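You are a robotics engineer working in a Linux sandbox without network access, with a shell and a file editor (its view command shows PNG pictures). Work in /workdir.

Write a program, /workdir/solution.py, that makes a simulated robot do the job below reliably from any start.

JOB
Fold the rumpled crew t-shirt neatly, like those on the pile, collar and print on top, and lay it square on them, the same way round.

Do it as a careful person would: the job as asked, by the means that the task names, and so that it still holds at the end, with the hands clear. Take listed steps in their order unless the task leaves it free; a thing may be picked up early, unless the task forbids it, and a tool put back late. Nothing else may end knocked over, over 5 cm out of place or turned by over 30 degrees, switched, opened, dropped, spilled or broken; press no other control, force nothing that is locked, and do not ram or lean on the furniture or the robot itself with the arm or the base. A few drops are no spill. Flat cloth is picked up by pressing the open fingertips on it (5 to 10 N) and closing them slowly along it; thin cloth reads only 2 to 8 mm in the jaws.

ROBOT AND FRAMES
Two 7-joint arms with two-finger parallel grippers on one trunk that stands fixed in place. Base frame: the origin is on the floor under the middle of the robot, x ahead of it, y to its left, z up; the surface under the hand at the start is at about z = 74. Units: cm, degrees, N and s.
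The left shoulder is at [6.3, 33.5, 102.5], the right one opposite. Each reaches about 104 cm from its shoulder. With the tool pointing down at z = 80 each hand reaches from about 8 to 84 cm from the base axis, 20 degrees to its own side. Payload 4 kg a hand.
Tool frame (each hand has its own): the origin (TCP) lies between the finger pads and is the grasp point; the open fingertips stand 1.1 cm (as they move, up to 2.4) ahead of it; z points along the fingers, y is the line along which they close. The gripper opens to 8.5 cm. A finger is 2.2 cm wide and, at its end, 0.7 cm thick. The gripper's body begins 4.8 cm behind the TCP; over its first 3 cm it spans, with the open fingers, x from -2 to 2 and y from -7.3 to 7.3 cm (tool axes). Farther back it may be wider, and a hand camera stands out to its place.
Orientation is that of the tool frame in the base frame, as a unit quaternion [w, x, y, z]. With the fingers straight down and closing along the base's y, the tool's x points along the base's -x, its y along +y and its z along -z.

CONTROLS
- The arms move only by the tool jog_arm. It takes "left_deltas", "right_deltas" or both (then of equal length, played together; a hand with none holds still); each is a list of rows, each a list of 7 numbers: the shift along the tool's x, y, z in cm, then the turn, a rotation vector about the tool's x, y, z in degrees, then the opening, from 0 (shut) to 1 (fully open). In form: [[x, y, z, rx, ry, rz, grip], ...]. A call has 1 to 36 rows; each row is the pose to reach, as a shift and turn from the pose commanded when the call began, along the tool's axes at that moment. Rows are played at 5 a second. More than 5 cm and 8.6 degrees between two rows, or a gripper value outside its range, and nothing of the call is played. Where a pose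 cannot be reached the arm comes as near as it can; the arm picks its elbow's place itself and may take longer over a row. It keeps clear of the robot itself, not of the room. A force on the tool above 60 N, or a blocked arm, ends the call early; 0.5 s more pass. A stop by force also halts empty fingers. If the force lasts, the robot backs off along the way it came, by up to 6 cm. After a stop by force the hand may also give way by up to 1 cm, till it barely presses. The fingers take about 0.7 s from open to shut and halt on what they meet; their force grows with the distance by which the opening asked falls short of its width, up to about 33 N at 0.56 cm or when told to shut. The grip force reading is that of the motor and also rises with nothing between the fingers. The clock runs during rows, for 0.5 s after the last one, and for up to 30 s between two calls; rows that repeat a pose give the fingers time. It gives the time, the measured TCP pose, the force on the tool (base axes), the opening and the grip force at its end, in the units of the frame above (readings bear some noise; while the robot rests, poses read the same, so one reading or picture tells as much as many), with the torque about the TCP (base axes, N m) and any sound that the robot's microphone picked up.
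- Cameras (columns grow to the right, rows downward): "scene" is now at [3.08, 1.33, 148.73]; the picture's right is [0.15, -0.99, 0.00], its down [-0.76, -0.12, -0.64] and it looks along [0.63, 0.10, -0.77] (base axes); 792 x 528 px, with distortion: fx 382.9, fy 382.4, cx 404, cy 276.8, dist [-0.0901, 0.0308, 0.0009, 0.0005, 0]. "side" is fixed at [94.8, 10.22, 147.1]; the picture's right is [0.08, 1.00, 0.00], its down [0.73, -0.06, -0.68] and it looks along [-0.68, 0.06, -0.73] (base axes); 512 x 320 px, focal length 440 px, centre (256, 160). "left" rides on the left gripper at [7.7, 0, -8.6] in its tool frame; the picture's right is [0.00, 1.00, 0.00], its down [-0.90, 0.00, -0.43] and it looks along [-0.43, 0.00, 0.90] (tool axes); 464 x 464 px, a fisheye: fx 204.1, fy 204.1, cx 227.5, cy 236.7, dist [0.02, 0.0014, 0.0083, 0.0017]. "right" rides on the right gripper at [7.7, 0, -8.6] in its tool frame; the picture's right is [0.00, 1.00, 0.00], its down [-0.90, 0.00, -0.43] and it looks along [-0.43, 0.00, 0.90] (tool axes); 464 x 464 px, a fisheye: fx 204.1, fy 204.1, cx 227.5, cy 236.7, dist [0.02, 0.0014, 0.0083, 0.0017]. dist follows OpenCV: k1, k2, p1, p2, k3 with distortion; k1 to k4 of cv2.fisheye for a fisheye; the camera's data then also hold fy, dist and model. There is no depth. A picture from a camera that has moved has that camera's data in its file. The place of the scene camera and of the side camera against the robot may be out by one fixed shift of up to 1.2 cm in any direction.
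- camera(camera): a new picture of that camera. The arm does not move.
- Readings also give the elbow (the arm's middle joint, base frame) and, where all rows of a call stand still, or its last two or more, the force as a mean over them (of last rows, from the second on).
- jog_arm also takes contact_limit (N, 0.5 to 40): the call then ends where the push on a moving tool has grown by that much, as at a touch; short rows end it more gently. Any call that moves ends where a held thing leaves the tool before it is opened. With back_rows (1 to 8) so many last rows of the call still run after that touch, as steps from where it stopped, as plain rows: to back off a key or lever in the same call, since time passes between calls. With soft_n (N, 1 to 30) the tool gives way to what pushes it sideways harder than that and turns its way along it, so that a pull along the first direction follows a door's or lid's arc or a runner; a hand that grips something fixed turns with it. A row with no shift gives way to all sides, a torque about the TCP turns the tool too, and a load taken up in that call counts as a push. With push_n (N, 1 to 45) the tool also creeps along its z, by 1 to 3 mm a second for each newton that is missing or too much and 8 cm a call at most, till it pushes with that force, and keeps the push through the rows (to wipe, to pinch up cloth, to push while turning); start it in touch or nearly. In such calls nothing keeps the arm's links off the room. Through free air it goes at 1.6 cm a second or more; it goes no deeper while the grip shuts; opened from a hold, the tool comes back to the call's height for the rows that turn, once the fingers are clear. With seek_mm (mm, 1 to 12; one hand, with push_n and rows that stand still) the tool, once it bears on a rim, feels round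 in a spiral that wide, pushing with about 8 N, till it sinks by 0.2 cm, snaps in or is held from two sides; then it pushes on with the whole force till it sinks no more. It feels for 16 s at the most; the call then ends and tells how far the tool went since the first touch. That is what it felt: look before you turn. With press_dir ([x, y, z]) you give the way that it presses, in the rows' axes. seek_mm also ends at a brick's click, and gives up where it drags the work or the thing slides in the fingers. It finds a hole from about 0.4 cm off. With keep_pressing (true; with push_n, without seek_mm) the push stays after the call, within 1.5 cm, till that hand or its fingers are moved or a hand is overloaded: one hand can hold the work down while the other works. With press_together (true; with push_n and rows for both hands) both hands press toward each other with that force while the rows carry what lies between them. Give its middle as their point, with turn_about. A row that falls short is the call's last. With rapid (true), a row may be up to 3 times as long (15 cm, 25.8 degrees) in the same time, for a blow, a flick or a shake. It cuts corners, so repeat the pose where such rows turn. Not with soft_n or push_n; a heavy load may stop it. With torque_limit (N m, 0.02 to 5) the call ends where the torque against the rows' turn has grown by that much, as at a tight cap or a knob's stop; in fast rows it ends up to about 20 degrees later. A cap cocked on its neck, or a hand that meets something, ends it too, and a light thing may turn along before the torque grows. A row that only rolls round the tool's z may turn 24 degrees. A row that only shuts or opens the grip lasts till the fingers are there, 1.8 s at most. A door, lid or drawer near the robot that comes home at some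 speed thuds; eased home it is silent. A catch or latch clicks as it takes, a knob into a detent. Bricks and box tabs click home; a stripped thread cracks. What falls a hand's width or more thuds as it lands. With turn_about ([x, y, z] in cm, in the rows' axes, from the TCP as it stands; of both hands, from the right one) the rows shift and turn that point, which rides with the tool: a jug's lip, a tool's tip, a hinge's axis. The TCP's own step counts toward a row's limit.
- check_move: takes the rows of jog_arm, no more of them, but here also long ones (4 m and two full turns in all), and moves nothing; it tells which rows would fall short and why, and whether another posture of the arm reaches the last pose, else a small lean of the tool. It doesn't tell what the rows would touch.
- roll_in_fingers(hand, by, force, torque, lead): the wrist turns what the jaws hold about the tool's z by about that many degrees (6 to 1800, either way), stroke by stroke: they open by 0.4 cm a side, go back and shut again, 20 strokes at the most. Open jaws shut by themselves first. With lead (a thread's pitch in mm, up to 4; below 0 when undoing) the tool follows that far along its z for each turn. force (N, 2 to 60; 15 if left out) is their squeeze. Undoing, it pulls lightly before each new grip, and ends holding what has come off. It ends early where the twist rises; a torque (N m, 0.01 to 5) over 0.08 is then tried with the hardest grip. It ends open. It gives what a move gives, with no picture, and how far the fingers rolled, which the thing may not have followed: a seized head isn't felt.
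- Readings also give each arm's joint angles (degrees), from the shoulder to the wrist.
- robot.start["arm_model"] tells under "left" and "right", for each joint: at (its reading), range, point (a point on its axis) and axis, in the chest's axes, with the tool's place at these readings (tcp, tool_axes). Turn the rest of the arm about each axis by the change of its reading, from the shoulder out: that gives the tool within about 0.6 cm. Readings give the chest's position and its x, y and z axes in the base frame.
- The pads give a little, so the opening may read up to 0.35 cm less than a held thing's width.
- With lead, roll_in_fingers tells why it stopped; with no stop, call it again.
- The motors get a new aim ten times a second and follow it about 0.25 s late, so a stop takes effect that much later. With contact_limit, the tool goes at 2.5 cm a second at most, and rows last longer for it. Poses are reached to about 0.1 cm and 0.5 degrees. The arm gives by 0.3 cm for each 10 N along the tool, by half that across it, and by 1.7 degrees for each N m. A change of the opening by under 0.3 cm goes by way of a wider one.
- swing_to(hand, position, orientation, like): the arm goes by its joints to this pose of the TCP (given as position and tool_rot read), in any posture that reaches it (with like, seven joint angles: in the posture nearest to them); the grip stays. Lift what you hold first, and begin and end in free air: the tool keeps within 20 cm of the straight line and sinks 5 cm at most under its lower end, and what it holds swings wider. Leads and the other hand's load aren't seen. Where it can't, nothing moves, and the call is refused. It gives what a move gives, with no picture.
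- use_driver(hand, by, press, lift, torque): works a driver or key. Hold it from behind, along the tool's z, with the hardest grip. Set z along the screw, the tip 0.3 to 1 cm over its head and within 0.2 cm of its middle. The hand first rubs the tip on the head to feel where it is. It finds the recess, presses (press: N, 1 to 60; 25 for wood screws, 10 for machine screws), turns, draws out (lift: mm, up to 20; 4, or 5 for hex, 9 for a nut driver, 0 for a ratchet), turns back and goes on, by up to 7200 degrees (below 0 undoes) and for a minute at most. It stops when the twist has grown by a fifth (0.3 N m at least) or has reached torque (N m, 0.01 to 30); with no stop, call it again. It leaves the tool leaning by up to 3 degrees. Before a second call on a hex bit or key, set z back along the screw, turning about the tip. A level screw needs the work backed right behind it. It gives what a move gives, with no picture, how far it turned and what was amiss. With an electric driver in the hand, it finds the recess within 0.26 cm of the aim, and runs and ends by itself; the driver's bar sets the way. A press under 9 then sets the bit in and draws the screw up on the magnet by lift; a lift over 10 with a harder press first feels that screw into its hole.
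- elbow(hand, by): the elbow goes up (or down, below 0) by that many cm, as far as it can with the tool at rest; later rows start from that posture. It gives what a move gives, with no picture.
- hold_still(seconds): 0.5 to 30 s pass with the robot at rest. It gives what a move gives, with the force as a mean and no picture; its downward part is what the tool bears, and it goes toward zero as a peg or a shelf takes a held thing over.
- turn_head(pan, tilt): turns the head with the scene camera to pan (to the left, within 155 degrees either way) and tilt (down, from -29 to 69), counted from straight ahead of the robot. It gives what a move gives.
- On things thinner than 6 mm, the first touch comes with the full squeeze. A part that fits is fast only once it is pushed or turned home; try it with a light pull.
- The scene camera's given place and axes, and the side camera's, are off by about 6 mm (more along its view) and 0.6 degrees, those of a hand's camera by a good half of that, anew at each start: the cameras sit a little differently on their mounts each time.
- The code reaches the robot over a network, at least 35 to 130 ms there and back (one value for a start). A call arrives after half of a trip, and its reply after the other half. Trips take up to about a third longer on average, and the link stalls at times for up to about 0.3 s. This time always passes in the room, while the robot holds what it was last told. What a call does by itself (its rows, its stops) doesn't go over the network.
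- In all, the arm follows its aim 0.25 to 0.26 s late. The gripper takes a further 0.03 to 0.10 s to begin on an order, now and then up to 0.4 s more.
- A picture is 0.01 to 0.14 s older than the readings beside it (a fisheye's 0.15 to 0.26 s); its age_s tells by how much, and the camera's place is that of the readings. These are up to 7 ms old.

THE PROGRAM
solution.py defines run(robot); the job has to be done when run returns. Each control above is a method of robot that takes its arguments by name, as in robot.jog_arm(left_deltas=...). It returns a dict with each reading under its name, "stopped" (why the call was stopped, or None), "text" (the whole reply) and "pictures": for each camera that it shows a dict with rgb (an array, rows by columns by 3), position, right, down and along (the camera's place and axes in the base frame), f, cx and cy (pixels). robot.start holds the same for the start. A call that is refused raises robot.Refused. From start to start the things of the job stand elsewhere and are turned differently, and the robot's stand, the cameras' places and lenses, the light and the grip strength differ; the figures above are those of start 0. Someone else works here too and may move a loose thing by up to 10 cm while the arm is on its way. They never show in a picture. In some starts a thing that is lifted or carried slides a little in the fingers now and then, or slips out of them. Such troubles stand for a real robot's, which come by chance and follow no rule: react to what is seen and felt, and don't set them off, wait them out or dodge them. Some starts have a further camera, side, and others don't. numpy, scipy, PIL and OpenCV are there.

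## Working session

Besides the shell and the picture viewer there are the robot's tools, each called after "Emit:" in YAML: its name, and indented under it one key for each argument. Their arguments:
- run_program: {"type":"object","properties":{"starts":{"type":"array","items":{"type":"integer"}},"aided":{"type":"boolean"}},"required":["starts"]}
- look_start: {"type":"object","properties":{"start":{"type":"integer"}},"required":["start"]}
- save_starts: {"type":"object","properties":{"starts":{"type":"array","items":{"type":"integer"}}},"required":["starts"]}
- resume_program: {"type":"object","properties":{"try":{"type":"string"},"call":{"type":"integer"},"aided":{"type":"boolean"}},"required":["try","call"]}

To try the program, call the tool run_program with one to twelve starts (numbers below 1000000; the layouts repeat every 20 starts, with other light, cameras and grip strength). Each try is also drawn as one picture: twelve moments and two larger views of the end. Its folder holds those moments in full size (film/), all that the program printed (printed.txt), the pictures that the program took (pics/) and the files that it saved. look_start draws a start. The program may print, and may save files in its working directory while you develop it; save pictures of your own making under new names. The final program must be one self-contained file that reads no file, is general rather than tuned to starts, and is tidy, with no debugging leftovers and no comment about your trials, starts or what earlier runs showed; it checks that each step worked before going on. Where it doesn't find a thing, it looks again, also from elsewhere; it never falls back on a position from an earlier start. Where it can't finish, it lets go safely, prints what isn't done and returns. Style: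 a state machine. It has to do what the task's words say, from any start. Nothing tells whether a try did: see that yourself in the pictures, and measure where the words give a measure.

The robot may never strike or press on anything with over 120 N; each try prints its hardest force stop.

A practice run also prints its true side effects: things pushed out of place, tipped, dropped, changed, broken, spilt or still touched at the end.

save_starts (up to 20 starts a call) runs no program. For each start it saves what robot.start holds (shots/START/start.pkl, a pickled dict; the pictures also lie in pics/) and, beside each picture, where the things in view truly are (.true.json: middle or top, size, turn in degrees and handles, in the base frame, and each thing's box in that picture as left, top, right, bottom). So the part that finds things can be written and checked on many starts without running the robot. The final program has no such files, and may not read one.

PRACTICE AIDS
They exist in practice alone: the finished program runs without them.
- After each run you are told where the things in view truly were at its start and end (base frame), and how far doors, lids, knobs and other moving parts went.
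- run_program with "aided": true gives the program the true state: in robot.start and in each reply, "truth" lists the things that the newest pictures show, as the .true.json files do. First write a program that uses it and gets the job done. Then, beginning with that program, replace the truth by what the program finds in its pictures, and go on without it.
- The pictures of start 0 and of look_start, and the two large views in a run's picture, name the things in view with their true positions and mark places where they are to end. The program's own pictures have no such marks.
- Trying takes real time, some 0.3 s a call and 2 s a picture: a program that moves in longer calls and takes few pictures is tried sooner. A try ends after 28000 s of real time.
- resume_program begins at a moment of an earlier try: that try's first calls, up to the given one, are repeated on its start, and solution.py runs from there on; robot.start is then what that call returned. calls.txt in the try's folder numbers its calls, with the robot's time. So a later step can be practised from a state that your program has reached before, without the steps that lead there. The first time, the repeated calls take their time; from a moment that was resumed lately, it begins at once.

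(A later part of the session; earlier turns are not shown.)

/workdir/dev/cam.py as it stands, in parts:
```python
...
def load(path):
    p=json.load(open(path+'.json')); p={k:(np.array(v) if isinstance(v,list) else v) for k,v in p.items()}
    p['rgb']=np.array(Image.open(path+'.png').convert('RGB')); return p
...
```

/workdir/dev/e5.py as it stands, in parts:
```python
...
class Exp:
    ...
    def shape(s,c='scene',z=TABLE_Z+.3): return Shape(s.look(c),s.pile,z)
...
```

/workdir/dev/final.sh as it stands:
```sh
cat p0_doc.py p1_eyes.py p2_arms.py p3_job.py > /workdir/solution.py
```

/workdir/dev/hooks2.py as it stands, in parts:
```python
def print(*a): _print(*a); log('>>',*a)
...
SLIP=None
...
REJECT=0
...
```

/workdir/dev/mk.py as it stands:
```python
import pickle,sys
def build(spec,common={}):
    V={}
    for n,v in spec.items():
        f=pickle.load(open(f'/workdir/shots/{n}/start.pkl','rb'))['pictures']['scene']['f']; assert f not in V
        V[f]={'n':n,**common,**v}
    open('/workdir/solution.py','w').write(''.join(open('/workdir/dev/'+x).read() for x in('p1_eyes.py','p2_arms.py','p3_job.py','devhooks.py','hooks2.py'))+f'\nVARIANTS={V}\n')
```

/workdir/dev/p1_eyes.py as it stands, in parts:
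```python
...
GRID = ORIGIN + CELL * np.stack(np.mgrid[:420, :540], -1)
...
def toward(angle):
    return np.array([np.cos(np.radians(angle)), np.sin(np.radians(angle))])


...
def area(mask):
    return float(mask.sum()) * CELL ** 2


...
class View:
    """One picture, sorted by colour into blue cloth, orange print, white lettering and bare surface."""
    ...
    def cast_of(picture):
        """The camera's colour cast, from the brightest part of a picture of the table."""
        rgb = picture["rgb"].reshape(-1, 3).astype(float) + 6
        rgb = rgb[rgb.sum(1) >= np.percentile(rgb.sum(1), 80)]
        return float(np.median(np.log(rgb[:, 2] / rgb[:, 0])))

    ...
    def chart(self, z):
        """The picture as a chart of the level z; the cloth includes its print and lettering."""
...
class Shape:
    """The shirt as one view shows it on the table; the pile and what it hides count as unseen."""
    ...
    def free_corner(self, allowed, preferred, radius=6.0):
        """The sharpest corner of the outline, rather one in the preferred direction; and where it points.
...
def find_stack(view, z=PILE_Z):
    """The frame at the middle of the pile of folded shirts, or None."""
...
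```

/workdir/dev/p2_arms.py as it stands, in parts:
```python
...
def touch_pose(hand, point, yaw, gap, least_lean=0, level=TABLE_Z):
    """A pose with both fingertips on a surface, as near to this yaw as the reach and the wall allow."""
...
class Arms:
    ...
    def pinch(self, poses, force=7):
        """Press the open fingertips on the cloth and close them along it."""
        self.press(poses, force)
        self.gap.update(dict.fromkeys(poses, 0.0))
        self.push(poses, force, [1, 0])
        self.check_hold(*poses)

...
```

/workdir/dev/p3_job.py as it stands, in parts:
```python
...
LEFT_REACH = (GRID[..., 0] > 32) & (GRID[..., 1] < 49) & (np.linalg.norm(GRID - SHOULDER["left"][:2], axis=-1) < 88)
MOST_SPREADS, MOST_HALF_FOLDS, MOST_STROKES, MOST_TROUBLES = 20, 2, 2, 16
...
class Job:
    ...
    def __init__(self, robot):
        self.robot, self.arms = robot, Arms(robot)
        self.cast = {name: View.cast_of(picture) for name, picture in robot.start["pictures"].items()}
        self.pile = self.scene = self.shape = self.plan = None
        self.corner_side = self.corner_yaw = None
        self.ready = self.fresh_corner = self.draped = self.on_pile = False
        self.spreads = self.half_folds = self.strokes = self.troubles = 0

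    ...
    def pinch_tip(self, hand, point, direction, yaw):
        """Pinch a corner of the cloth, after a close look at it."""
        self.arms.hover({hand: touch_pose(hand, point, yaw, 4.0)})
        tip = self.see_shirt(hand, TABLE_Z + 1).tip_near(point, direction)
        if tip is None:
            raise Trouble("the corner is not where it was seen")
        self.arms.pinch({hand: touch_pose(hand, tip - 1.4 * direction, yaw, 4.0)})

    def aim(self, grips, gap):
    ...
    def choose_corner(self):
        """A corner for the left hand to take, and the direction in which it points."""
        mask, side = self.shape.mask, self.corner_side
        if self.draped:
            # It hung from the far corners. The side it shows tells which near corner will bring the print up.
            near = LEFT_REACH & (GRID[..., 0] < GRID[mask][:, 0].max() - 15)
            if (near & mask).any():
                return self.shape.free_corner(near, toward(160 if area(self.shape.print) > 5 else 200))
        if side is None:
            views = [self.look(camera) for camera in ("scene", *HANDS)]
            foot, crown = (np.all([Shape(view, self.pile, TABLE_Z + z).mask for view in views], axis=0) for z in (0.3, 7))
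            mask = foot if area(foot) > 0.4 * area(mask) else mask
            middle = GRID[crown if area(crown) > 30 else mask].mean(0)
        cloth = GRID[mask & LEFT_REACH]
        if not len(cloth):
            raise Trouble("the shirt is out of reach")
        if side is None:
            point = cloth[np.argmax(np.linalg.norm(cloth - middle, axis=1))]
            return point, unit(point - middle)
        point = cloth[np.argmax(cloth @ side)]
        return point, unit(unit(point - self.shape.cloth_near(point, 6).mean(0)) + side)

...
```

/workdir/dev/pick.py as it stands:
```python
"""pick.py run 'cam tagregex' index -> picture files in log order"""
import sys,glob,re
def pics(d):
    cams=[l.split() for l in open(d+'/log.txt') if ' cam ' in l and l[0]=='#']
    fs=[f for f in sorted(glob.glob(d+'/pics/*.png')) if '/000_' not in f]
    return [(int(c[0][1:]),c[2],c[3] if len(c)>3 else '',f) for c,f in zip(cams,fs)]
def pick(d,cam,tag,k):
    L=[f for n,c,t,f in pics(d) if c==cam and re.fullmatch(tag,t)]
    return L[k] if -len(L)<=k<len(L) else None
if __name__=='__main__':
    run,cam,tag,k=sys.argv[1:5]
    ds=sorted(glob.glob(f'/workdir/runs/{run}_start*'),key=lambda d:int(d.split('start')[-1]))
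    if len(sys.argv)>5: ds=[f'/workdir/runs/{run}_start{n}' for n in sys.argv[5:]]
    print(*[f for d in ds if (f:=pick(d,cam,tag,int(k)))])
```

```bash
cd /workdir/dev; cp p1_eyes.py p1_eyes_v17.py; cp p2_arms.py p2_arms_v17.py; cp p3_job.py p3_job_v17.py
cat > t23.py <<'E'
"""for every draped survey: state, print and letter areas, and the corner for both preferences"""
import sys,re,glob,os
exec(open('p1_eyes.py').read()); exec(open('p2_arms.py').read()); exec(open('p3_job.py').read())
from cam import load
from pick import pics
def state(o,nk):
    P=dict(zip('hHsSn',np.array(o+[nk])[:,:2]))
    if max(p[0] for p in P.values())<80: return None,P
    far={k:p for k,p in P.items() if p[0]>72}
    return max(far,key=lambda k:far[k][1]+.7*far[k][0])+min(far,key=lambda k:far[k][1]-.7*far[k][0]),P
def one(d):
    res=[]
    L=open(d+'/log.txt').read().split('\n'); P={k:f for k,c,t,f in pics(d)}
    cast={c:View.cast_of(load(d+'/pics/000_'+c)) for c in('scene','right')}
    pile=find_stack(View(load(sorted(glob.glob(d+'/pics/*_right.png'))[1][:-4]),cast['right']))
    for i,l in enumerate(L):
        if re.match(r'#\d+ cam scene survey',l):
            own=[m for m in L[:i] if ' own ' in m]
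            if not own: continue
            o=eval(re.search(r'own (\[\[.*?\]\])',own[-1])[1]); nk=eval(re.search(r'neck (\[.*?\])',own[-1])[1])
            st,Q=state(o,nk); nxt=[m for m in L[i+1:] if m.startswith('>>')][0][3:]
            if not st or nxt.startswith('fold'): continue
            k=int(l.split()[0][1:]); v=View(load(P[k][:-4]),cast['scene']); sh=Shape(v,pile); ch=v.chart(74.3)
            near=LEFT_REACH&(GRID[...,0]<GRID[sh.mask][:,0].max()-15); t=''
            for a in (150,160,180,200,210):
                p,dr=sh.free_corner(near,toward(a)); c=min(Q,key=lambda k:np.linalg.norm(Q[k]-p)); t+=f' {a}:{c}{np.linalg.norm(Q[c]-p):<2.0f}'
            res.append(f"{st} {d.split('/')[-1]:12s}#{k:<4d} print {area(sh.print):3.0f} letters {area(ch.letters&sh.mask):3.0f} {t}")
    return res
if __name__=='__main__':
    from multiprocessing import Pool
    ds=[d for run in sys.argv[1:] for d in glob.glob(f'/workdir/runs/{run}_start*')]
    print('\n'.join(sorted(sum(Pool(4).map(one,ds),[]))))
E
python3 t23.py 016 019; python3 meas.py 019 0 3 5 13 14 16 20 23
```

```text
HS 016_start10 #104  print   0 letters   0  150:s5  160:s5  180:s5  200:s5  210:n8 
HS 016_start10 #56   print   5 letters   0  150:s3  160:s3  180:s3  200:s3  210:s3 
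HS 016_start13 #142  print  47 letters  30  150:s2  160:s2  180:s2  200:s2  210:s2 
HS 016_start14 #217  print   5 letters   0  150:s4  160:s4  180:s4  200:s4  210:s4 
HS 016_start16 #222  print   6 letters   0  150:s5  160:s5  180:s5  200:s5  210:s5 
HS 016_start23 #96   print   0 letters   0  150:s4  160:s4  180:s4  200:s4  210:n7 
HS 016_start5  #102  print  52 letters   0  150:h0  160:h0  180:h0  200:h0  210:h0 
HS 016_start5  #244  print  53 letters   0  150:s3  160:s3  180:s3  200:s3  210:s3 
HS 019_start14 #123  print  47 letters   0  150:s4  160:s4  180:s4  200:s4  210:n10
HS 019_start22 #123  print  50 letters  27  150:h2  160:h2  180:h2  200:h2  210:h2 
HS 019_start23 #144  print  13 letters   0  150:s5  160:s5  180:s5  200:n7  210:n7 
HS 019_start23 #99   print  34 letters   0  150:s5  160:s5  180:s5  200:s5  210:s5 
HS 019_start3  #79   print   0 letters   0  150:s4  160:s4  180:s4  200:s4  210:s4 
HS 019_start5  #123  print   0 letters   0  150:h5  160:s4  180:s4  200:s4  210:s4 
Hn 016_start3  #79   print   0 letters   0  150:h3  160:h3  180:h3  200:h3  210:h3 
Hn 016_start5  #196  print   0 letters   0  150:h1  160:h1  180:h1  200:h1  210:S2 
Hn 016_start8  #152  print   0 letters   0  150:h3  160:h3  180:h3  200:S3  210:S3 
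Hn 019_start22 #218  print  47 letters   0  150:h2  160:h2  180:s3  200:s3  210:s3 
Hn 019_start8  #234  print   0 letters   0  150:h0  160:h0  180:S3  200:S3  210:S3 
Hs 016_start8  #103  print   0 letters   0  150:h3  160:h3  180:h3  200:h3  210:h3 
SH 016_start0  #58   print   0 letters   0  150:s2  160:s2  180:s2  200:s2  210:s2 
SH 016_start1  #55   print   0 letters   0  150:s1  160:s1  180:s1  200:s1  210:s1 
SH 016_start13 #96   print   0 letters   0  150:h5  160:h5  180:h5  200:h5  210:h5 
SH 016_start14 #122  print   0 letters   0  150:h8  160:h8  180:h8  200:h8  210:h8 
SH 016_start14 #170  print   0 letters   0  150:n13 160:s2  180:s2  200:s2  210:s2 
SH 016_start16 #121  print   0 letters   0  150:n13 160:s3  180:s3  200:s3  210:s3 
SH 016_start20 #154  print   0 letters   0  150:n7  160:s1  180:s1  200:s1  210:s1 
SH 016_start22 #135  print   0 letters   0  150:s3  160:s3  180:s3  200:s3  210:s3 
SH 016_start3  #192  print   0 letters   0  150:s3  160:s3  180:s3  200:s3  210:s3 
SH 016_start3  #240  print   0 letters   0  150:n13 160:s5  180:s5  200:s5  210:s5 
SH 016_start5  #148  print   0 letters   0  150:h2  160:h2  180:h2  200:h2  210:s2 
SH 016_start8  #176  print   0 letters   0  150:s2  160:s2  180:s2  200:s2  210:s2 
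SH 019_start0  #103  print   0 letters   0  150:s2  160:s2  180:s2  200:s2  210:s2 
SH 019_start0  #176  print   0 letters   0  150:s2  160:s2  180:s2  200:s2  210:s2 
SH 019_start1  #101  print   0 letters   0  150:n12 160:n12 180:s0  200:s0  210:s0 
SH 019_start1  #220  print   0 letters   0  150:s1  160:s1  180:s1  200:s1  210:s1 
SH 019_start10 #131  print   0 letters   0  150:s4  160:s4  180:s4  200:s4  210:s4 
SH 019_start10 #204  print   0 letters   0  150:s4  160:s4  180:s4  200:s4  210:s4 
SH 019_start10 #58   print   0 letters   0  150:s4  160:s4  180:s4  200:s4  210:s4 
SH 019_start13 #134  print   0 letters   0  150:n11 160:s1  180:s1  200:s1  210:s1 
SH 019_start8  #162  print   0 letters   0  150:s2  160:s2  180:s2  200:s2  210:s2 
SH 019_start8  #257  print   0 letters   0  150:s2  160:s2  180:s2  200:s2  210:s2 
SH 019_start8  #92   print   0 letters   0  150:s6  160:s6  180:s6  200:s6  210:s6 
Ss 019_start0  #55   print   0 letters   0  150:h3  160:h3  180:h3  200:h3  210:h3 
Ss 019_start1  #172  print   0 letters   0  150:h1  160:h1  180:h1  200:h1  210:h1 
Ss 019_start1  #54   print   0 letters   0  150:h1  160:h1  180:h1  200:h1  210:h1 
hn 016_start13 #119  print  47 letters  54  150:H1  160:H1  180:s4  200:s4  210:s4 
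hn 016_start3  #104  print   0 letters   0  150:H1  160:H1  180:H1  200:H1  210:H1 
hn 016_start5  #220  print   0 letters   0  150:H1  160:H1  180:H1  200:H1  210:H1 
hn 016_start5  #78   print  36 letters   0  150:H1  160:H1  180:H1  200:H1  210:H1 
hn 016_start8  #128  print   3 letters   0  150:H4  160:H4  180:H4  200:H4  210:H4 
hn 019_start13 #181  print   0 letters   0  150:S4  160:s3  180:s3  200:s3  210:s3 
hn 019_start22 #100  print   0 letters   0  150:H2  160:H2  180:H2  200:H2  210:H2 
hn 019_start22 #194  print   0 letters   0  150:H2  160:H2  180:H2  200:H2  210:H2 
hs 016_start14 #147  print   0 letters   0  150:S4  160:S4  180:S4  200:S4  210:S4 
hs 016_start22 #112  print   0 letters   0  150:S3  160:S3  180:S3  200:S3  210:S3 
hs 016_start5  #127  print   0 letters   0  150:S3  160:S3  180:S3  200:S3  210:S3 
hs 016_start5  #173  print   0 letters   0  150:H0  160:H0  180:H0  200:H0  210:H0 
hs 016_start8  #81   print   0 letters   0  150:S2  160:S2  180:S2  200:S2  210:n8 
hs 019_start0  #153  print   0 letters   0  150:S3  160:S3  180:S3  200:S3  210:S3 
hs 019_start0  #79   print   0 letters   0  150:S3  160:S3  180:S3  200:S3  210:S3 
hs 019_start1  #150  print   0 letters   0  150:H3  160:H3  180:H3  200:H3  210:H3 
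hs 019_start1  #197  print   0 letters   0  150:S2  160:S2  180:S2  200:S2  210:S2 
hs 019_start1  #78   print   0 letters   0  150:S2  160:S2  180:S2  200:S2  210:n10
hs 019_start10 #108  print   0 letters   0  150:S5  160:S5  180:S5  200:S5  210:n7 
hs 019_start10 #181  print   0 letters   0  150:S5  160:S5  180:S5  200:S5  210:n7 
hs 019_start22 #147  print   0 letters   0  150:S4  160:S4  180:S4  200:n9  210:n9 
hs 019_start22 #243  print   0 letters   0  150:S3  160:S3  180:S3  200:S3  210:S3 
hs 019_start8  #138  print   0 letters   0  150:S3  160:S3  180:S3  200:S3  210:S3 
hs 019_start8  #211  print   0 letters   0  150:H0  160:H0  180:H0  200:H0  210:H0 
nH 016_start16 #97   print  39 letters  50  150:S3  160:S3  180:S3  200:h1  210:h1 
nH 016_start8  #58   print   0 letters   0  150:S2  160:S2  180:S2  200:h0  210:h0 
nH 019_start13 #110  print  33 letters  47  150:S1  160:S1  180:h15 200:h15 210:h15
nH 019_start22 #171  print   0 letters   0  150:h1  160:h1  180:h1  200:h1  210:h1 
nh 019_start16 #97   print  20 letters   0  150:s3  160:s3  180:H8  200:H8  210:H8 
nn 016_start3  #167  print   0 letters   0  150:h2  160:h2  180:S3  200:S3  210:S3 
sS 016_start10 #80   print  22 letters   0  150:H5  160:H5  180:H5  200:h5  210:h5 
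sS 016_start14 #194  print   0 letters   0  150:H5  160:H5  180:H5  200:H5  210:H5 
sS 016_start22 #78   print   0 letters   0  150:H1  160:h2  180:h2  200:h2  210:h2 
sS 016_start23 #73   print  17 letters   0  150:H2  160:H2  180:H2  200:h5  210:h5 
sS 019_start0  #128  print   0 letters   0  150:H9  160:H9  180:H9  200:h8  210:h8 
sS 019_start0  #199  print   0 letters   0  150:H0  160:H0  180:H0  200:H0  210:H0 
sS 019_start1  #126  print   0 letters   0  150:H6  160:H6  180:H6  200:h6  210:h6 
sS 019_start10 #156  print   0 letters   0  150:H9  160:H9  180:H9  200:h10 210:h10
sS 019_start10 #229  print   0 letters   0  150:H9  160:H9  180:h11 200:h11 210:h11
sS 019_start10 #83   print   0 letters   0  150:H5  160:H5  180:h8  200:h8  210:h8 
sS 019_start13 #159  print   0 letters   0  150:H5  160:H5  180:H5  200:h2  210:h2 
sS 019_start20 #233  print  39 letters   0  150:H0  160:H0  180:H0  200:h6  210:h6 
sS 019_start22 #76   print   0 letters   0  150:h1  160:h1  180:h1  200:h1  210:h1 
sS 019_start23 #120  print  11 letters   0  150:H6  160:H6  180:H6  200:H6  210:H6 
sS 019_start8  #114  print   0 letters   0  150:H1  160:H1  180:H1  200:h1  210:h0 
sS 019_start8  #187  print   0 letters   0  150:H6  160:H6  180:h9  200:h9  210:h9 
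sh 016_start0  #129  print  42 letters   0  150:H1  160:H1  180:H0  200:H0  210:H0 
sh 016_start0  #33   print  43 letters  50  150:S2  160:S2  180:S2  200:S2  210:S2 
sh 016_start1  #31   print  55 letters  47  150:S1  160:S1  180:S1  200:S1  210:S1 
sh 016_start16 #196  print   0 letters   0  150:H4  160:H4  180:H4  200:H4  210:H4 
sh 016_start20 #129  print   0 letters   0  150:S4  160:S4  180:S4  200:S4  210:S4 
sh 016_start20 #228  print  33 letters   0  150:H0  160:H0  180:H0  200:H0  210:H0 
sh 016_start3  #217  print  27 letters   0  150:S3  160:S3  180:S3  200:S3  210:S3 
sh 016_start8  #258  print  28 letters   0  150:H3  160:H3  180:H3  200:H3  210:H3 
sh 019_start0  #33   print  47 letters  42  150:S2  160:S2  180:S2  200:S2  210:S2 
sh 019_start1  #31   print  56 letters  46  150:n12 160:S1  180:S1  200:S1  210:S1 
sh 019_start14 #100  print   0 letters   0  150:H2  160:H2  180:H2  200:H2  210:H2 
sh 019_start23 #74   print  51 letters  27  150:H1  160:H1  180:H1  200:H1  210:H1 
0 u [-14.1  14.6] v [-14.9  19. ] box [-14.9 -15.9] [15.  20.9] print [0.  1.5] 49 area 970
3 u [-14.1  14.9] v [-15.5  16.6] box [-15.  -16.4] [15.4 17. ] print [-0.2  0.9] 51 area 937
5 u [-13.8  14.6] v [-16.9  16.5] box [-14.4 -18.2] [14.9 16.8] print [ 0.1 -0.3] 54 area 952
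13 u [-14.3  14.5] v [-16.  18.] box [-14.9 -17.4] [15.  18.4] print [ 0.4 -0.9] 50 area 976
14 u [-14.1  14.9] v [-15.8  16.5] box [-14.8 -17.1] [15.4 16.9] print [ 0.1 -0.4] 55 area 942
16 u [-14.8  14.9] v [-17.9  16.6] box [-15.8 -18.9] [15.6 17. ] print [-0.3 -0.5] 46 area 1006
20 u [-14.2  14.3] v [-16.   16.5] box [-14.8 -17.2] [15.  16.9] print [-0.7  0.3] 48 area 932
23 u [-14.6  14.5] v [-15.8  16.9] box [-15.2 -17.3] [16.3 17.4] print [-0.8 -0.6] 47 area 955
```

View /tmp/a.png

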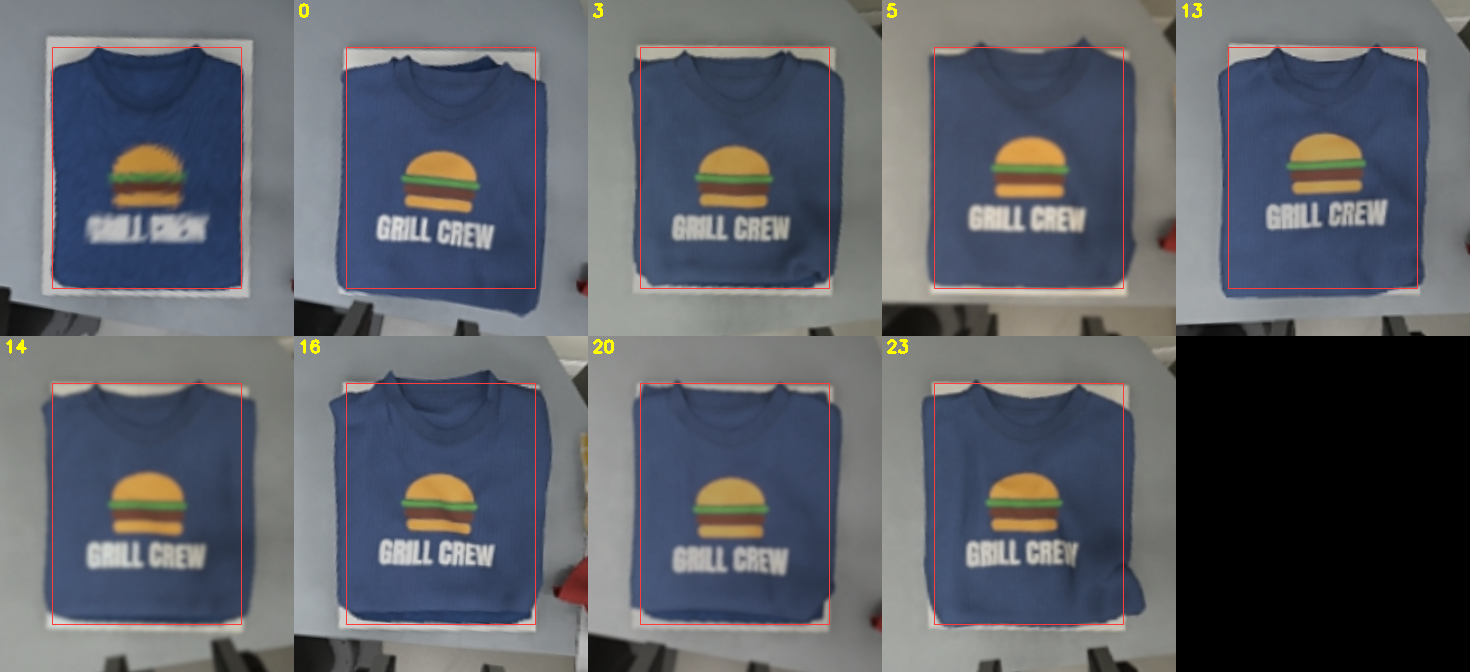

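```bash
cd /workdir/dev; python3 - <<'E'
s=open('p3_job.py').read()
def rep(a,b):
    global s
    assert s.count(a)==1,a
    s=s.replace(a,b)
rep("""            # It hung from the far corners. The side it shows tells which near corner will bring the print up.
""","""            # It hung from the far corners. Going on by the near corner on the left brings the print up.
""")
rep("toward(160 if area(self.shape.print) > 5 else 200)","toward(160)")
rep('''"""Pinch a corner of the cloth, after a close look at it."""''','''"""Pinch a corner of the cloth after a close look at it, and farther in after a miss."""''')
rep("""        self.arms.pinch({hand: touch_pose(hand, tip - 1.4 * direction, yaw, 4.0)})
""","""        inset, self.misses = 1.4 + 1.3 * (self.misses % 3), self.misses + 1
        self.arms.pinch({hand: touch_pose(hand, tip - inset * direction, yaw, 4.0)})
        self.misses = 0
""")
rep("self.spreads = self.half_folds = self.strokes = self.troubles = 0","self.spreads = self.half_folds = self.strokes = self.misses = self.troubles = 0")
open('p3_job.py','w').write(s)
E
diff p3_job_v17.py p3_job.py
cat > mk20.py <<'E'
from mk import build
build({0:dict(REJECT=1),1:dict(REJECT=1),8:dict(SLIP='left'),10:dict(SLIP='left'),13:dict(DROP=(['left','right'],70)),22:dict(DROP=(['left'],40)),
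2:dict(SLIP='left'),7:dict(DROP=(['right'],40))},dict(MOST_SPREADS=12))
E
ls /workdir/shots
```

```text
28c28
<         self.spreads = self.half_folds = self.strokes = self.troubles = 0
---
>         self.spreads = self.half_folds = self.strokes = self.misses = self.troubles = 0
76c76
<         """Pinch a corner of the cloth, after a close look at it."""
---
>         """Pinch a corner of the cloth after a close look at it, and farther in after a miss."""
81c81,83
<         self.arms.pinch({hand: touch_pose(hand, tip - 1.4 * direction, yaw, 4.0)})
---
>         inset, self.misses = 1.4 + 1.3 * (self.misses % 3), self.misses + 1
>         self.arms.pinch({hand: touch_pose(hand, tip - inset * direction, yaw, 4.0)})
>         self.misses = 0
292c294
<             # It hung from the far corners. The side it shows tells which near corner will bring the print up.
---
>             # It hung from the far corners. Going on by the near corner on the left brings the print up.
295c297
<                 return self.shape.free_corner(near, toward(160 if area(self.shape.print) > 5 else 200))
---
>                 return self.shape.free_corner(near, toward(160))
0
1
10
1007
1008
105
106
11
12
13
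14
15
16
17
18
19
2
20
21
22
23
3
4
40
41
5
5009
6
7
77010
8
9
```

```bash
cd /workdir/dev; cat > mk20.py <<'E'
from mk import build
build({0:dict(REJECT=1),1:dict(REJECT=1),8:dict(SLIP='left'),10:dict(SLIP='left'),13:dict(DROP=(['left','right'],70)),22:dict(DROP=(['left'],40))},dict(MOST_SPREADS=10))
E
python3 mk20.py && python3 -m py_compile /workdir/solution.py && tail -1 /workdir/solution.py
```

```text
VARIANTS={382.9: {'n': 0, 'MOST_SPREADS': 10, 'REJECT': 1}, 447.1: {'n': 1, 'MOST_SPREADS': 10, 'REJECT': 1}, 351.9: {'n': 8, 'MOST_SPREADS': 10, 'SLIP': 'left'}, 347.7: {'n': 10, 'MOST_SPREADS': 10, 'SLIP': 'left'}, 466.8: {'n': 13, 'MOST_SPREADS': 10, 'DROP': (['left', 'right'], 70)}, 350.6: {'n': 22, 'MOST_SPREADS': 10, 'DROP': (['left'], 40)}}
```

Emit:
run_program:
  starts: [0,1,8,10,13,22]
  aided: true

```text
start 0: the program ran to its end; ended at 476 s after 250 calls; force stops 0; side effects: none; picture: runs/020_start0/film.png
truly, at the start (base frame, cm): blue crew t-shirt middle [57.7, 14.7, 78.4], its own corners (two of the hem, then the upper outer ends) [[48.3, 13.9, 74.4], [58.7, 16.6, 74.2], [49.6, 2.2, 75.2], [50.8, 20.7, 74.1]], the middle of its top edge [68.6, 11.6, 74.5], 12% lying open; folded crew t-shirt middle [54.3, -33.7, 77.7], turned -79.0 degrees; folded crew t-shirt middle [54.5, -32.5, 75.7], turned -82.0 degrees; shirt board middle [54.1, -33.5, 74.4], turned -81.0 degrees
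truly, at the end (base frame, cm): blue crew t-shirt middle [79.7, 4.3, 75.2], its own corners (two of the hem, then the upper outer ends) [[48.2, 10.1, 75.7], [69.0, -25.7, 80.2], [88.3, -21.6, 74.1], [89.6, 43.5, 74.5]], the middle of its top edge [80.2, 9.6, 74.2], 52% lying open; folded crew t-shirt middle [54.3, -33.7, 77.7], turned -79.0 degrees; folded crew t-shirt middle [54.5, -32.5, 75.7], turned -82.0 degrees
get ready
survey
take corner
spread
survey
take corner
spread
survey
take corner
spread
survey
take corner
spread
survey
take corner
spread
survey
take corner
spread
survey
take corner
spread
survey
take corner
spread
survey
take corner
spread
survey
take corner
spread
survey
give up
NOT DONE: the shirt is not folded and lying square on the pile

start 1: the program ran to its end; ended at 559 s after 292 calls; force stops 0; side effects: none; picture: runs/020_start1/film.png
truly, at the start (base frame, cm): blue crew t-shirt middle [59.3, 10.2, 78.4], its own corners (two of the hem, then the upper outer ends) [[68.7, 11.0, 74.4], [58.3, 8.4, 74.2], [67.4, 22.8, 75.2], [66.2, 4.3, 74.1]], the middle of its top edge [48.4, 13.4, 74.5], 12% lying open; folded crew t-shirt middle [56.0, -34.1, 77.7], turned -94.0 degrees; folded crew t-shirt middle [56.5, -34.2, 75.7], turned -96.0 degrees; shirt board middle [55.9, -33.8, 74.4], turned -95.0 degrees
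truly, at the end (base frame, cm): blue crew t-shirt middle [54.2, -34.2, 79.8], its own corners (two of the hem, then the upper outer ends) [[69.6, -31.3, 78.9], [69.0, -41.2, 78.9], [56.6, -32.9, 79.4], [59.7, -36.8, 79.8]], the middle of its top edge [69.4, -36.7, 79.4], 29% lying open; folded crew t-shirt middle [56.0, -34.1, 77.7], turned -94.0 degrees; folded crew t-shirt middle [56.5, -34.2, 75.7], turned -96.0 degrees
get ready
survey
take corner
spread
survey
take corner
spread
survey
take corner
spread
survey
take corner
spread
survey
take corner
spread
survey
fold in half
survey
fold in half
survey
take corner
spread
survey
take corner
spread
survey
take corner
spread
survey
fold in half
survey
fold sides onto pile
pat flat
inspect
done: the shirt is folded and lies square on the pile

start 8: the program ran to its end; ended at 534 s after 265 calls; force stops 0; side effects: none; picture: runs/020_start8/film.png
truly, at the start (base frame, cm): blue crew t-shirt middle [57.7, 14.8, 78.4], its own corners (two of the hem, then the upper outer ends) [[48.3, 13.9, 74.4], [58.7, 16.6, 74.2], [49.6, 2.2, 75.2], [50.8, 20.7, 74.1]], the middle of its top edge [68.6, 11.6, 74.5], 12% lying open
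truly, at the end (base frame, cm): blue crew t-shirt middle [78.4, 10.0, 74.8], its own corners (two of the hem, then the upper outer ends) [[86.3, -19.4, 74.3], [53.7, 0.2, 74.2], [83.4, 45.1, 75.2], [57.8, -0.9, 74.5]], the middle of its top edge [72.5, 31.9, 74.2], 53% lying open; folded crew t-shirt middle [54.9, -37.9, 77.7], turned -85.0 degrees; folded crew t-shirt middle [55.2, -37.0, 75.7], turned -87.0 degrees
get ready
survey
take corner
spread
  trouble: injected slip
recover
survey
take corner
spread
survey
take corner
spread
survey
take corner
spread
survey
take corner
spread
survey
take corner
spread
survey
take corner
spread
survey
take corner
spread
survey
take corner
spread
survey
fold in half
  trouble: the cloth between the hands stays slack
recover
spread
survey
give up
NOT DONE: the shirt is not folded and lying square on the pile

start 10: the program ran to its end; ended at 274 s after 142 calls; force stops 0; side effects: none; picture: runs/020_start10/film.png
truly, at the start (base frame, cm): blue crew t-shirt middle [59.3, 10.2, 78.4], its own corners (two of the hem, then the upper outer ends) [[68.7, 11.0, 74.4], [58.3, 8.4, 74.2], [67.4, 22.8, 75.2], [66.2, 4.3, 74.1]], the middle of its top edge [48.4, 13.4, 74.5], 12% lying open; folded crew t-shirt middle [53.2, -38.9, 77.7], turned -95.0 degrees; folded crew t-shirt middle [53.7, -39.1, 75.7], turned -98.0 degrees
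truly, at the end (base frame, cm): blue crew t-shirt middle [52.4, -38.3, 79.9], its own corners (two of the hem, then the upper outer ends) [[70.1, -35.2, 78.9], [66.2, -46.7, 78.9], [53.8, -34.9, 78.9], [58.1, -41.8, 79.5]], the middle of its top edge [68.4, -41.9, 79.4], 29% lying open; folded crew t-shirt middle [53.2, -38.9, 77.7], turned -95.0 degrees; folded crew t-shirt middle [53.7, -39.1, 75.7], turned -98.0 degrees
get ready
survey
take corner
spread
  trouble: injected slip
recover
survey
take corner
spread
survey
take corner
spread
survey
fold in half
survey
fold sides onto pile
pat flat
inspect
done: the shirt is folded and lies square on the pile

start 13: the program ran to its end; ended at 517 s after 279 calls; force stops 0; side effects: none; picture: runs/020_start13/film.png
truly, at the start (base frame, cm): blue crew t-shirt middle [57.7, 14.7, 78.4], its own corners (two of the hem, then the upper outer ends) [[48.3, 13.9, 74.4], [58.7, 16.6, 74.2], [49.6, 2.2, 75.2], [50.8, 20.7, 74.1]], the middle of its top edge [68.6, 11.6, 74.5], 12% lying open; folded crew t-shirt middle [53.9, -36.2, 77.7], turned -92.0 degrees; folded crew t-shirt middle [54.4, -36.2, 75.7], turned -95.0 degrees; shirt board middle [53.7, -36.0, 74.4], turned -93.0 degrees
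truly, at the end (base frame, cm): blue crew t-shirt middle [53.1, -36.3, 79.9], its own corners (two of the hem, then the upper outer ends) [[70.5, -29.6, 78.9], [65.4, -41.2, 78.9], [57.7, -35.3, 79.1], [58.3, -38.5, 79.5]], the middle of its top edge [69.4, -37.5, 79.2], 29% lying open; folded crew t-shirt middle [53.9, -36.2, 77.7], turned -92.0 degrees; folded crew t-shirt middle [54.4, -36.2, 75.7], turned -95.0 degrees
get ready
survey
take corner
spread
survey
fold in half
survey
fold sides onto pile
  trouble: injected drop
recover
survey
take corner
spread
survey
take corner
spread
survey
take corner
spread
survey
take corner
spread
survey
take corner
spread
survey
take corner
spread
survey
fold in half
survey
fold sides onto pile
pat flat
inspect
done: the shirt is folded and lies square on the pile

start 22: the program ran to its end; ended at 657 s after 335 calls; force stops 0; side effects: none; picture: runs/020_start22/film.png
truly, at the start (base frame, cm): blue crew t-shirt middle [59.3, 10.2, 78.4], its own corners (two of the hem, then the upper outer ends) [[68.7, 11.0, 74.4], [58.3, 8.4, 74.2], [67.4, 22.8, 75.2], [66.2, 4.3, 74.1]], the middle of its top edge [48.4, 13.4, 74.5], 12% lying open
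truly, at the end (base frame, cm): blue crew t-shirt middle [52.8, -36.5, 79.8], its own corners (two of the hem, then the upper outer ends) [[67.8, -29.7, 78.9], [64.9, -42.6, 79.2], [55.8, -33.2, 78.8], [58.2, -37.1, 80.0]], the middle of its top edge [70.9, -37.6, 78.9], 30% lying open; folded crew t-shirt middle [53.5, -36.6, 77.7], turned -90.0 degrees; folded crew t-shirt middle [54.1, -36.4, 75.7], turned -93.0 degrees
get ready
survey
take corner
spread
survey
fold in half
  trouble: injected drop
recover
survey
take corner
spread
survey
take corner
spread
survey
take corner
spread
survey
take corner
spread
survey
take corner
spread
survey
take corner
spread
survey
take corner
spread
survey
take corner
spread
survey
take corner
spread
survey
fold in half
survey
fold sides onto pile
pat flat
inspect
done: the shirt is folded and lies square on the pile
```

```bash
cd /workdir/dev; sh final.sh; cp /workdir/solution.py final_v20.py; diff final_v17.py final_v20.py; python3 trans.py 020; python3 surv.py 020 0 1 8 22
```

```text
614c614
<         self.spreads = self.half_folds = self.strokes = self.troubles = 0
---
>         self.spreads = self.half_folds = self.strokes = self.misses = self.troubles = 0
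662c662
<         """Pinch a corner of the cloth, after a close look at it."""
---
>         """Pinch a corner of the cloth after a close look at it, and farther in after a miss."""
667c667,669
<         self.arms.pinch({hand: touch_pose(hand, tip - 1.4 * direction, yaw, 4.0)})
---
>         inset, self.misses = 1.4 + 1.3 * (self.misses % 3), self.misses + 1
>         self.arms.pinch({hand: touch_pose(hand, tip - inset * direction, yaw, 4.0)})
>         self.misses = 0
878c880
<             # It hung from the far corners. The side it shows tells which near corner will bring the print up.
---
>             # It hung from the far corners. Going on by the near corner on the left brings the print up.
881c883
<                 return self.shape.free_corner(near, toward(160 if area(self.shape.print) > 5 else 200))
---
>                 return self.shape.free_corner(near, toward(160))
020 0 (..)s2@-113 (sh)S3@-149 (Ss)h4@145 (hs)S3@-173 (SH)n8@135 (nH)S2@167 (SH)s2@-138 (sS)H5@114 (HS)s3@-177 (sh)S2@-147 (Ss)give up
020 1 (..)s2@61 (sh)S2@-150 (SH)s5@-140 (sh)H8@157 (HS)s3@-180 (sh)fold in h (hh)fold in h (hh)s1@119 (sS)H6@126 (HS)s3@-177 (sh)fold in h (..)fold side
020 8 (..)s3@-111 (..)n4@-99 (nh)s2@164 (hh)n5@144 (sh)S3@-146 (Ss)h1@148 (hs)S3@-171 (SH)s2@-139 (sS)H1@153 (HS)fold in h (sh)give up
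020 10 (..)s2@65 (..)H7@-87 (nh)s2@-165 (sh)fold in h (..)fold side
020 13 (..)s3@-111 (sh)fold in h (..)fold side (..)h7@4 (nH)h1@-170 (hs)S2@-173 (SH)s2@-141 (sS)H5@127 (HS)s2@-172 (sh)fold in h (..)fold side
020 22 (..)s2@61 (sh)fold in h (..)H1@-97 (Hn)h1@161 (hn)H1@172 (HS)s2@151 (sS)h2@-110 (hs)S3@-174 (SH)s2@-141 (sS)H10@124 (HS)s3@-176 (sh)fold in h (..)fold side
```

View /tmp/a.png

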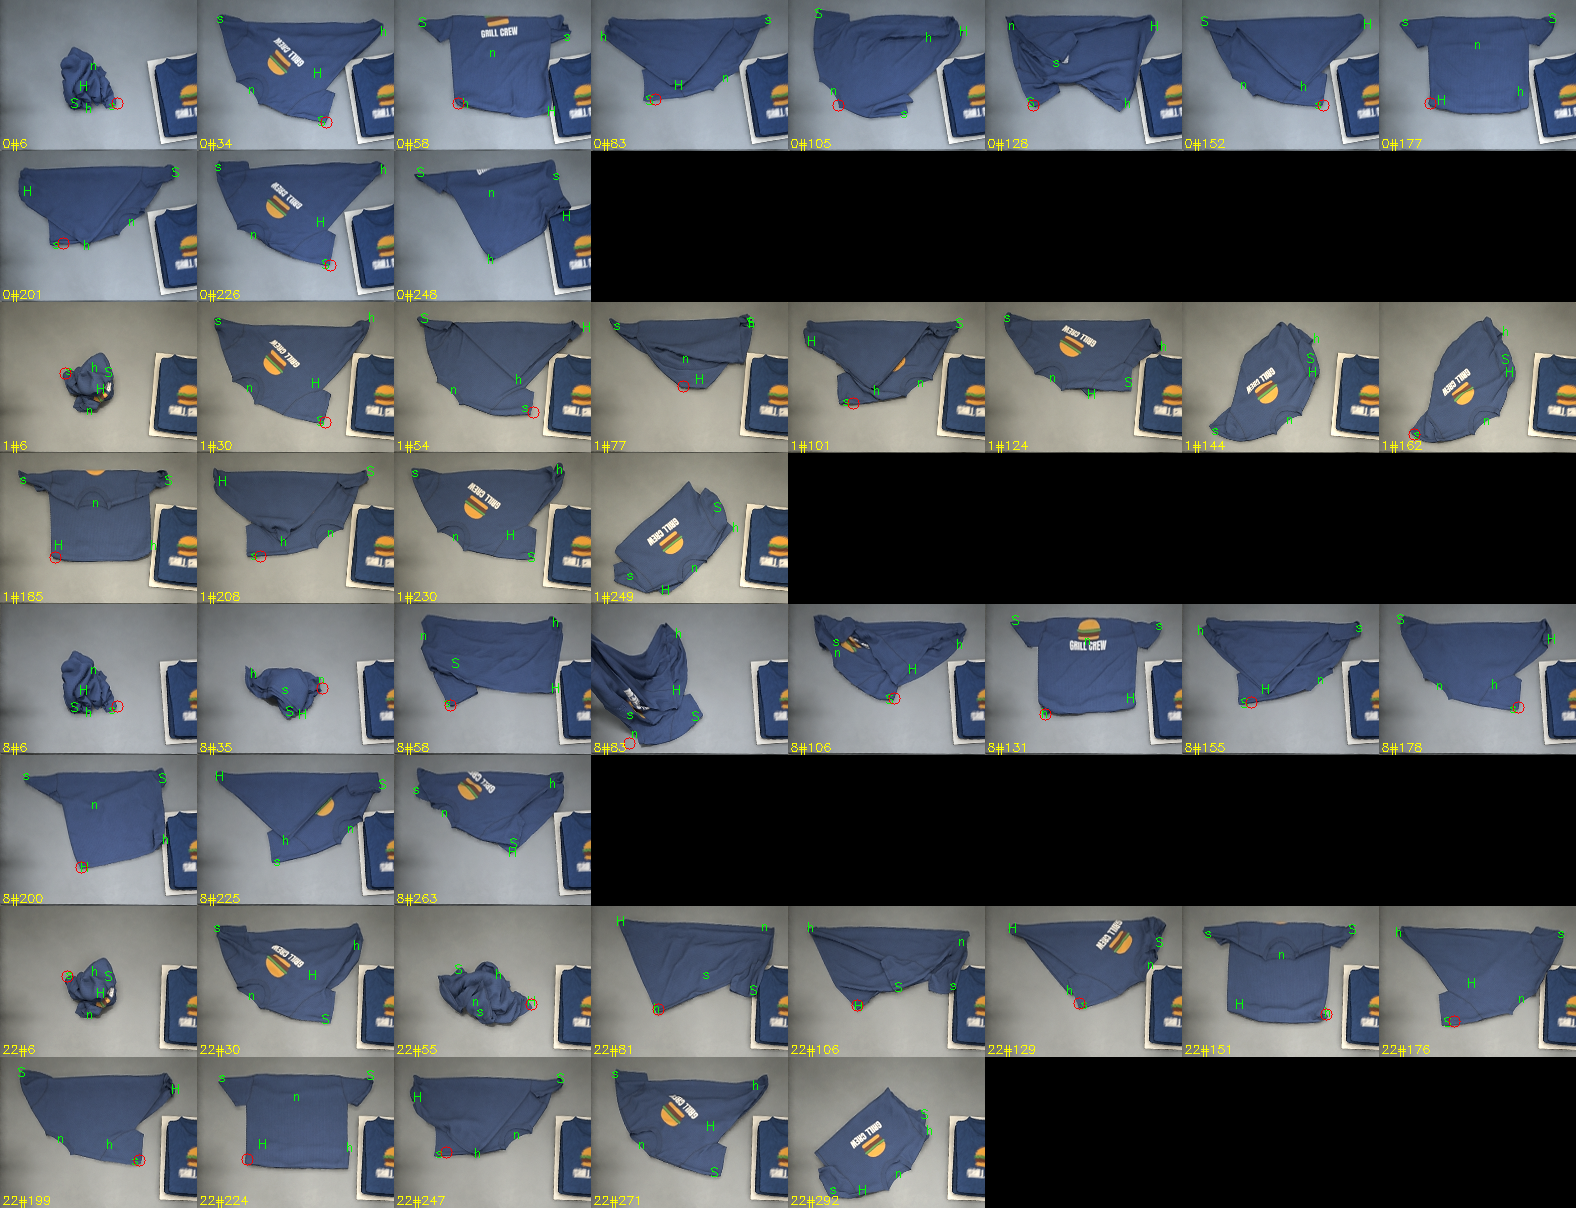

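```bash
cd /workdir/dev; grep -n "^collar" /workdir/runs/020_start0/log.txt; cmp /workdir/solution.py final_v20.py && python3 -m py_compile /workdir/solution.py && echo clean; grep -nE "open\(|pickle|truth|VARIANT|log\(" /workdir/solution.py | grep -v "np.log"
```

```text
72:collar [55.72, 31.86] -45.53 0.18 area 2357.0 print 53.75 [-0.23, 19.8]
125:collar [46.1, -11.91] 16.56 0.65 area 2214.62 print 22.5 [5.09, 46.44]
487:collar [57.73, 29.22] -36.48 0.64 area 2420.69 print 52.94 [0.05, 18.55]
clean
```

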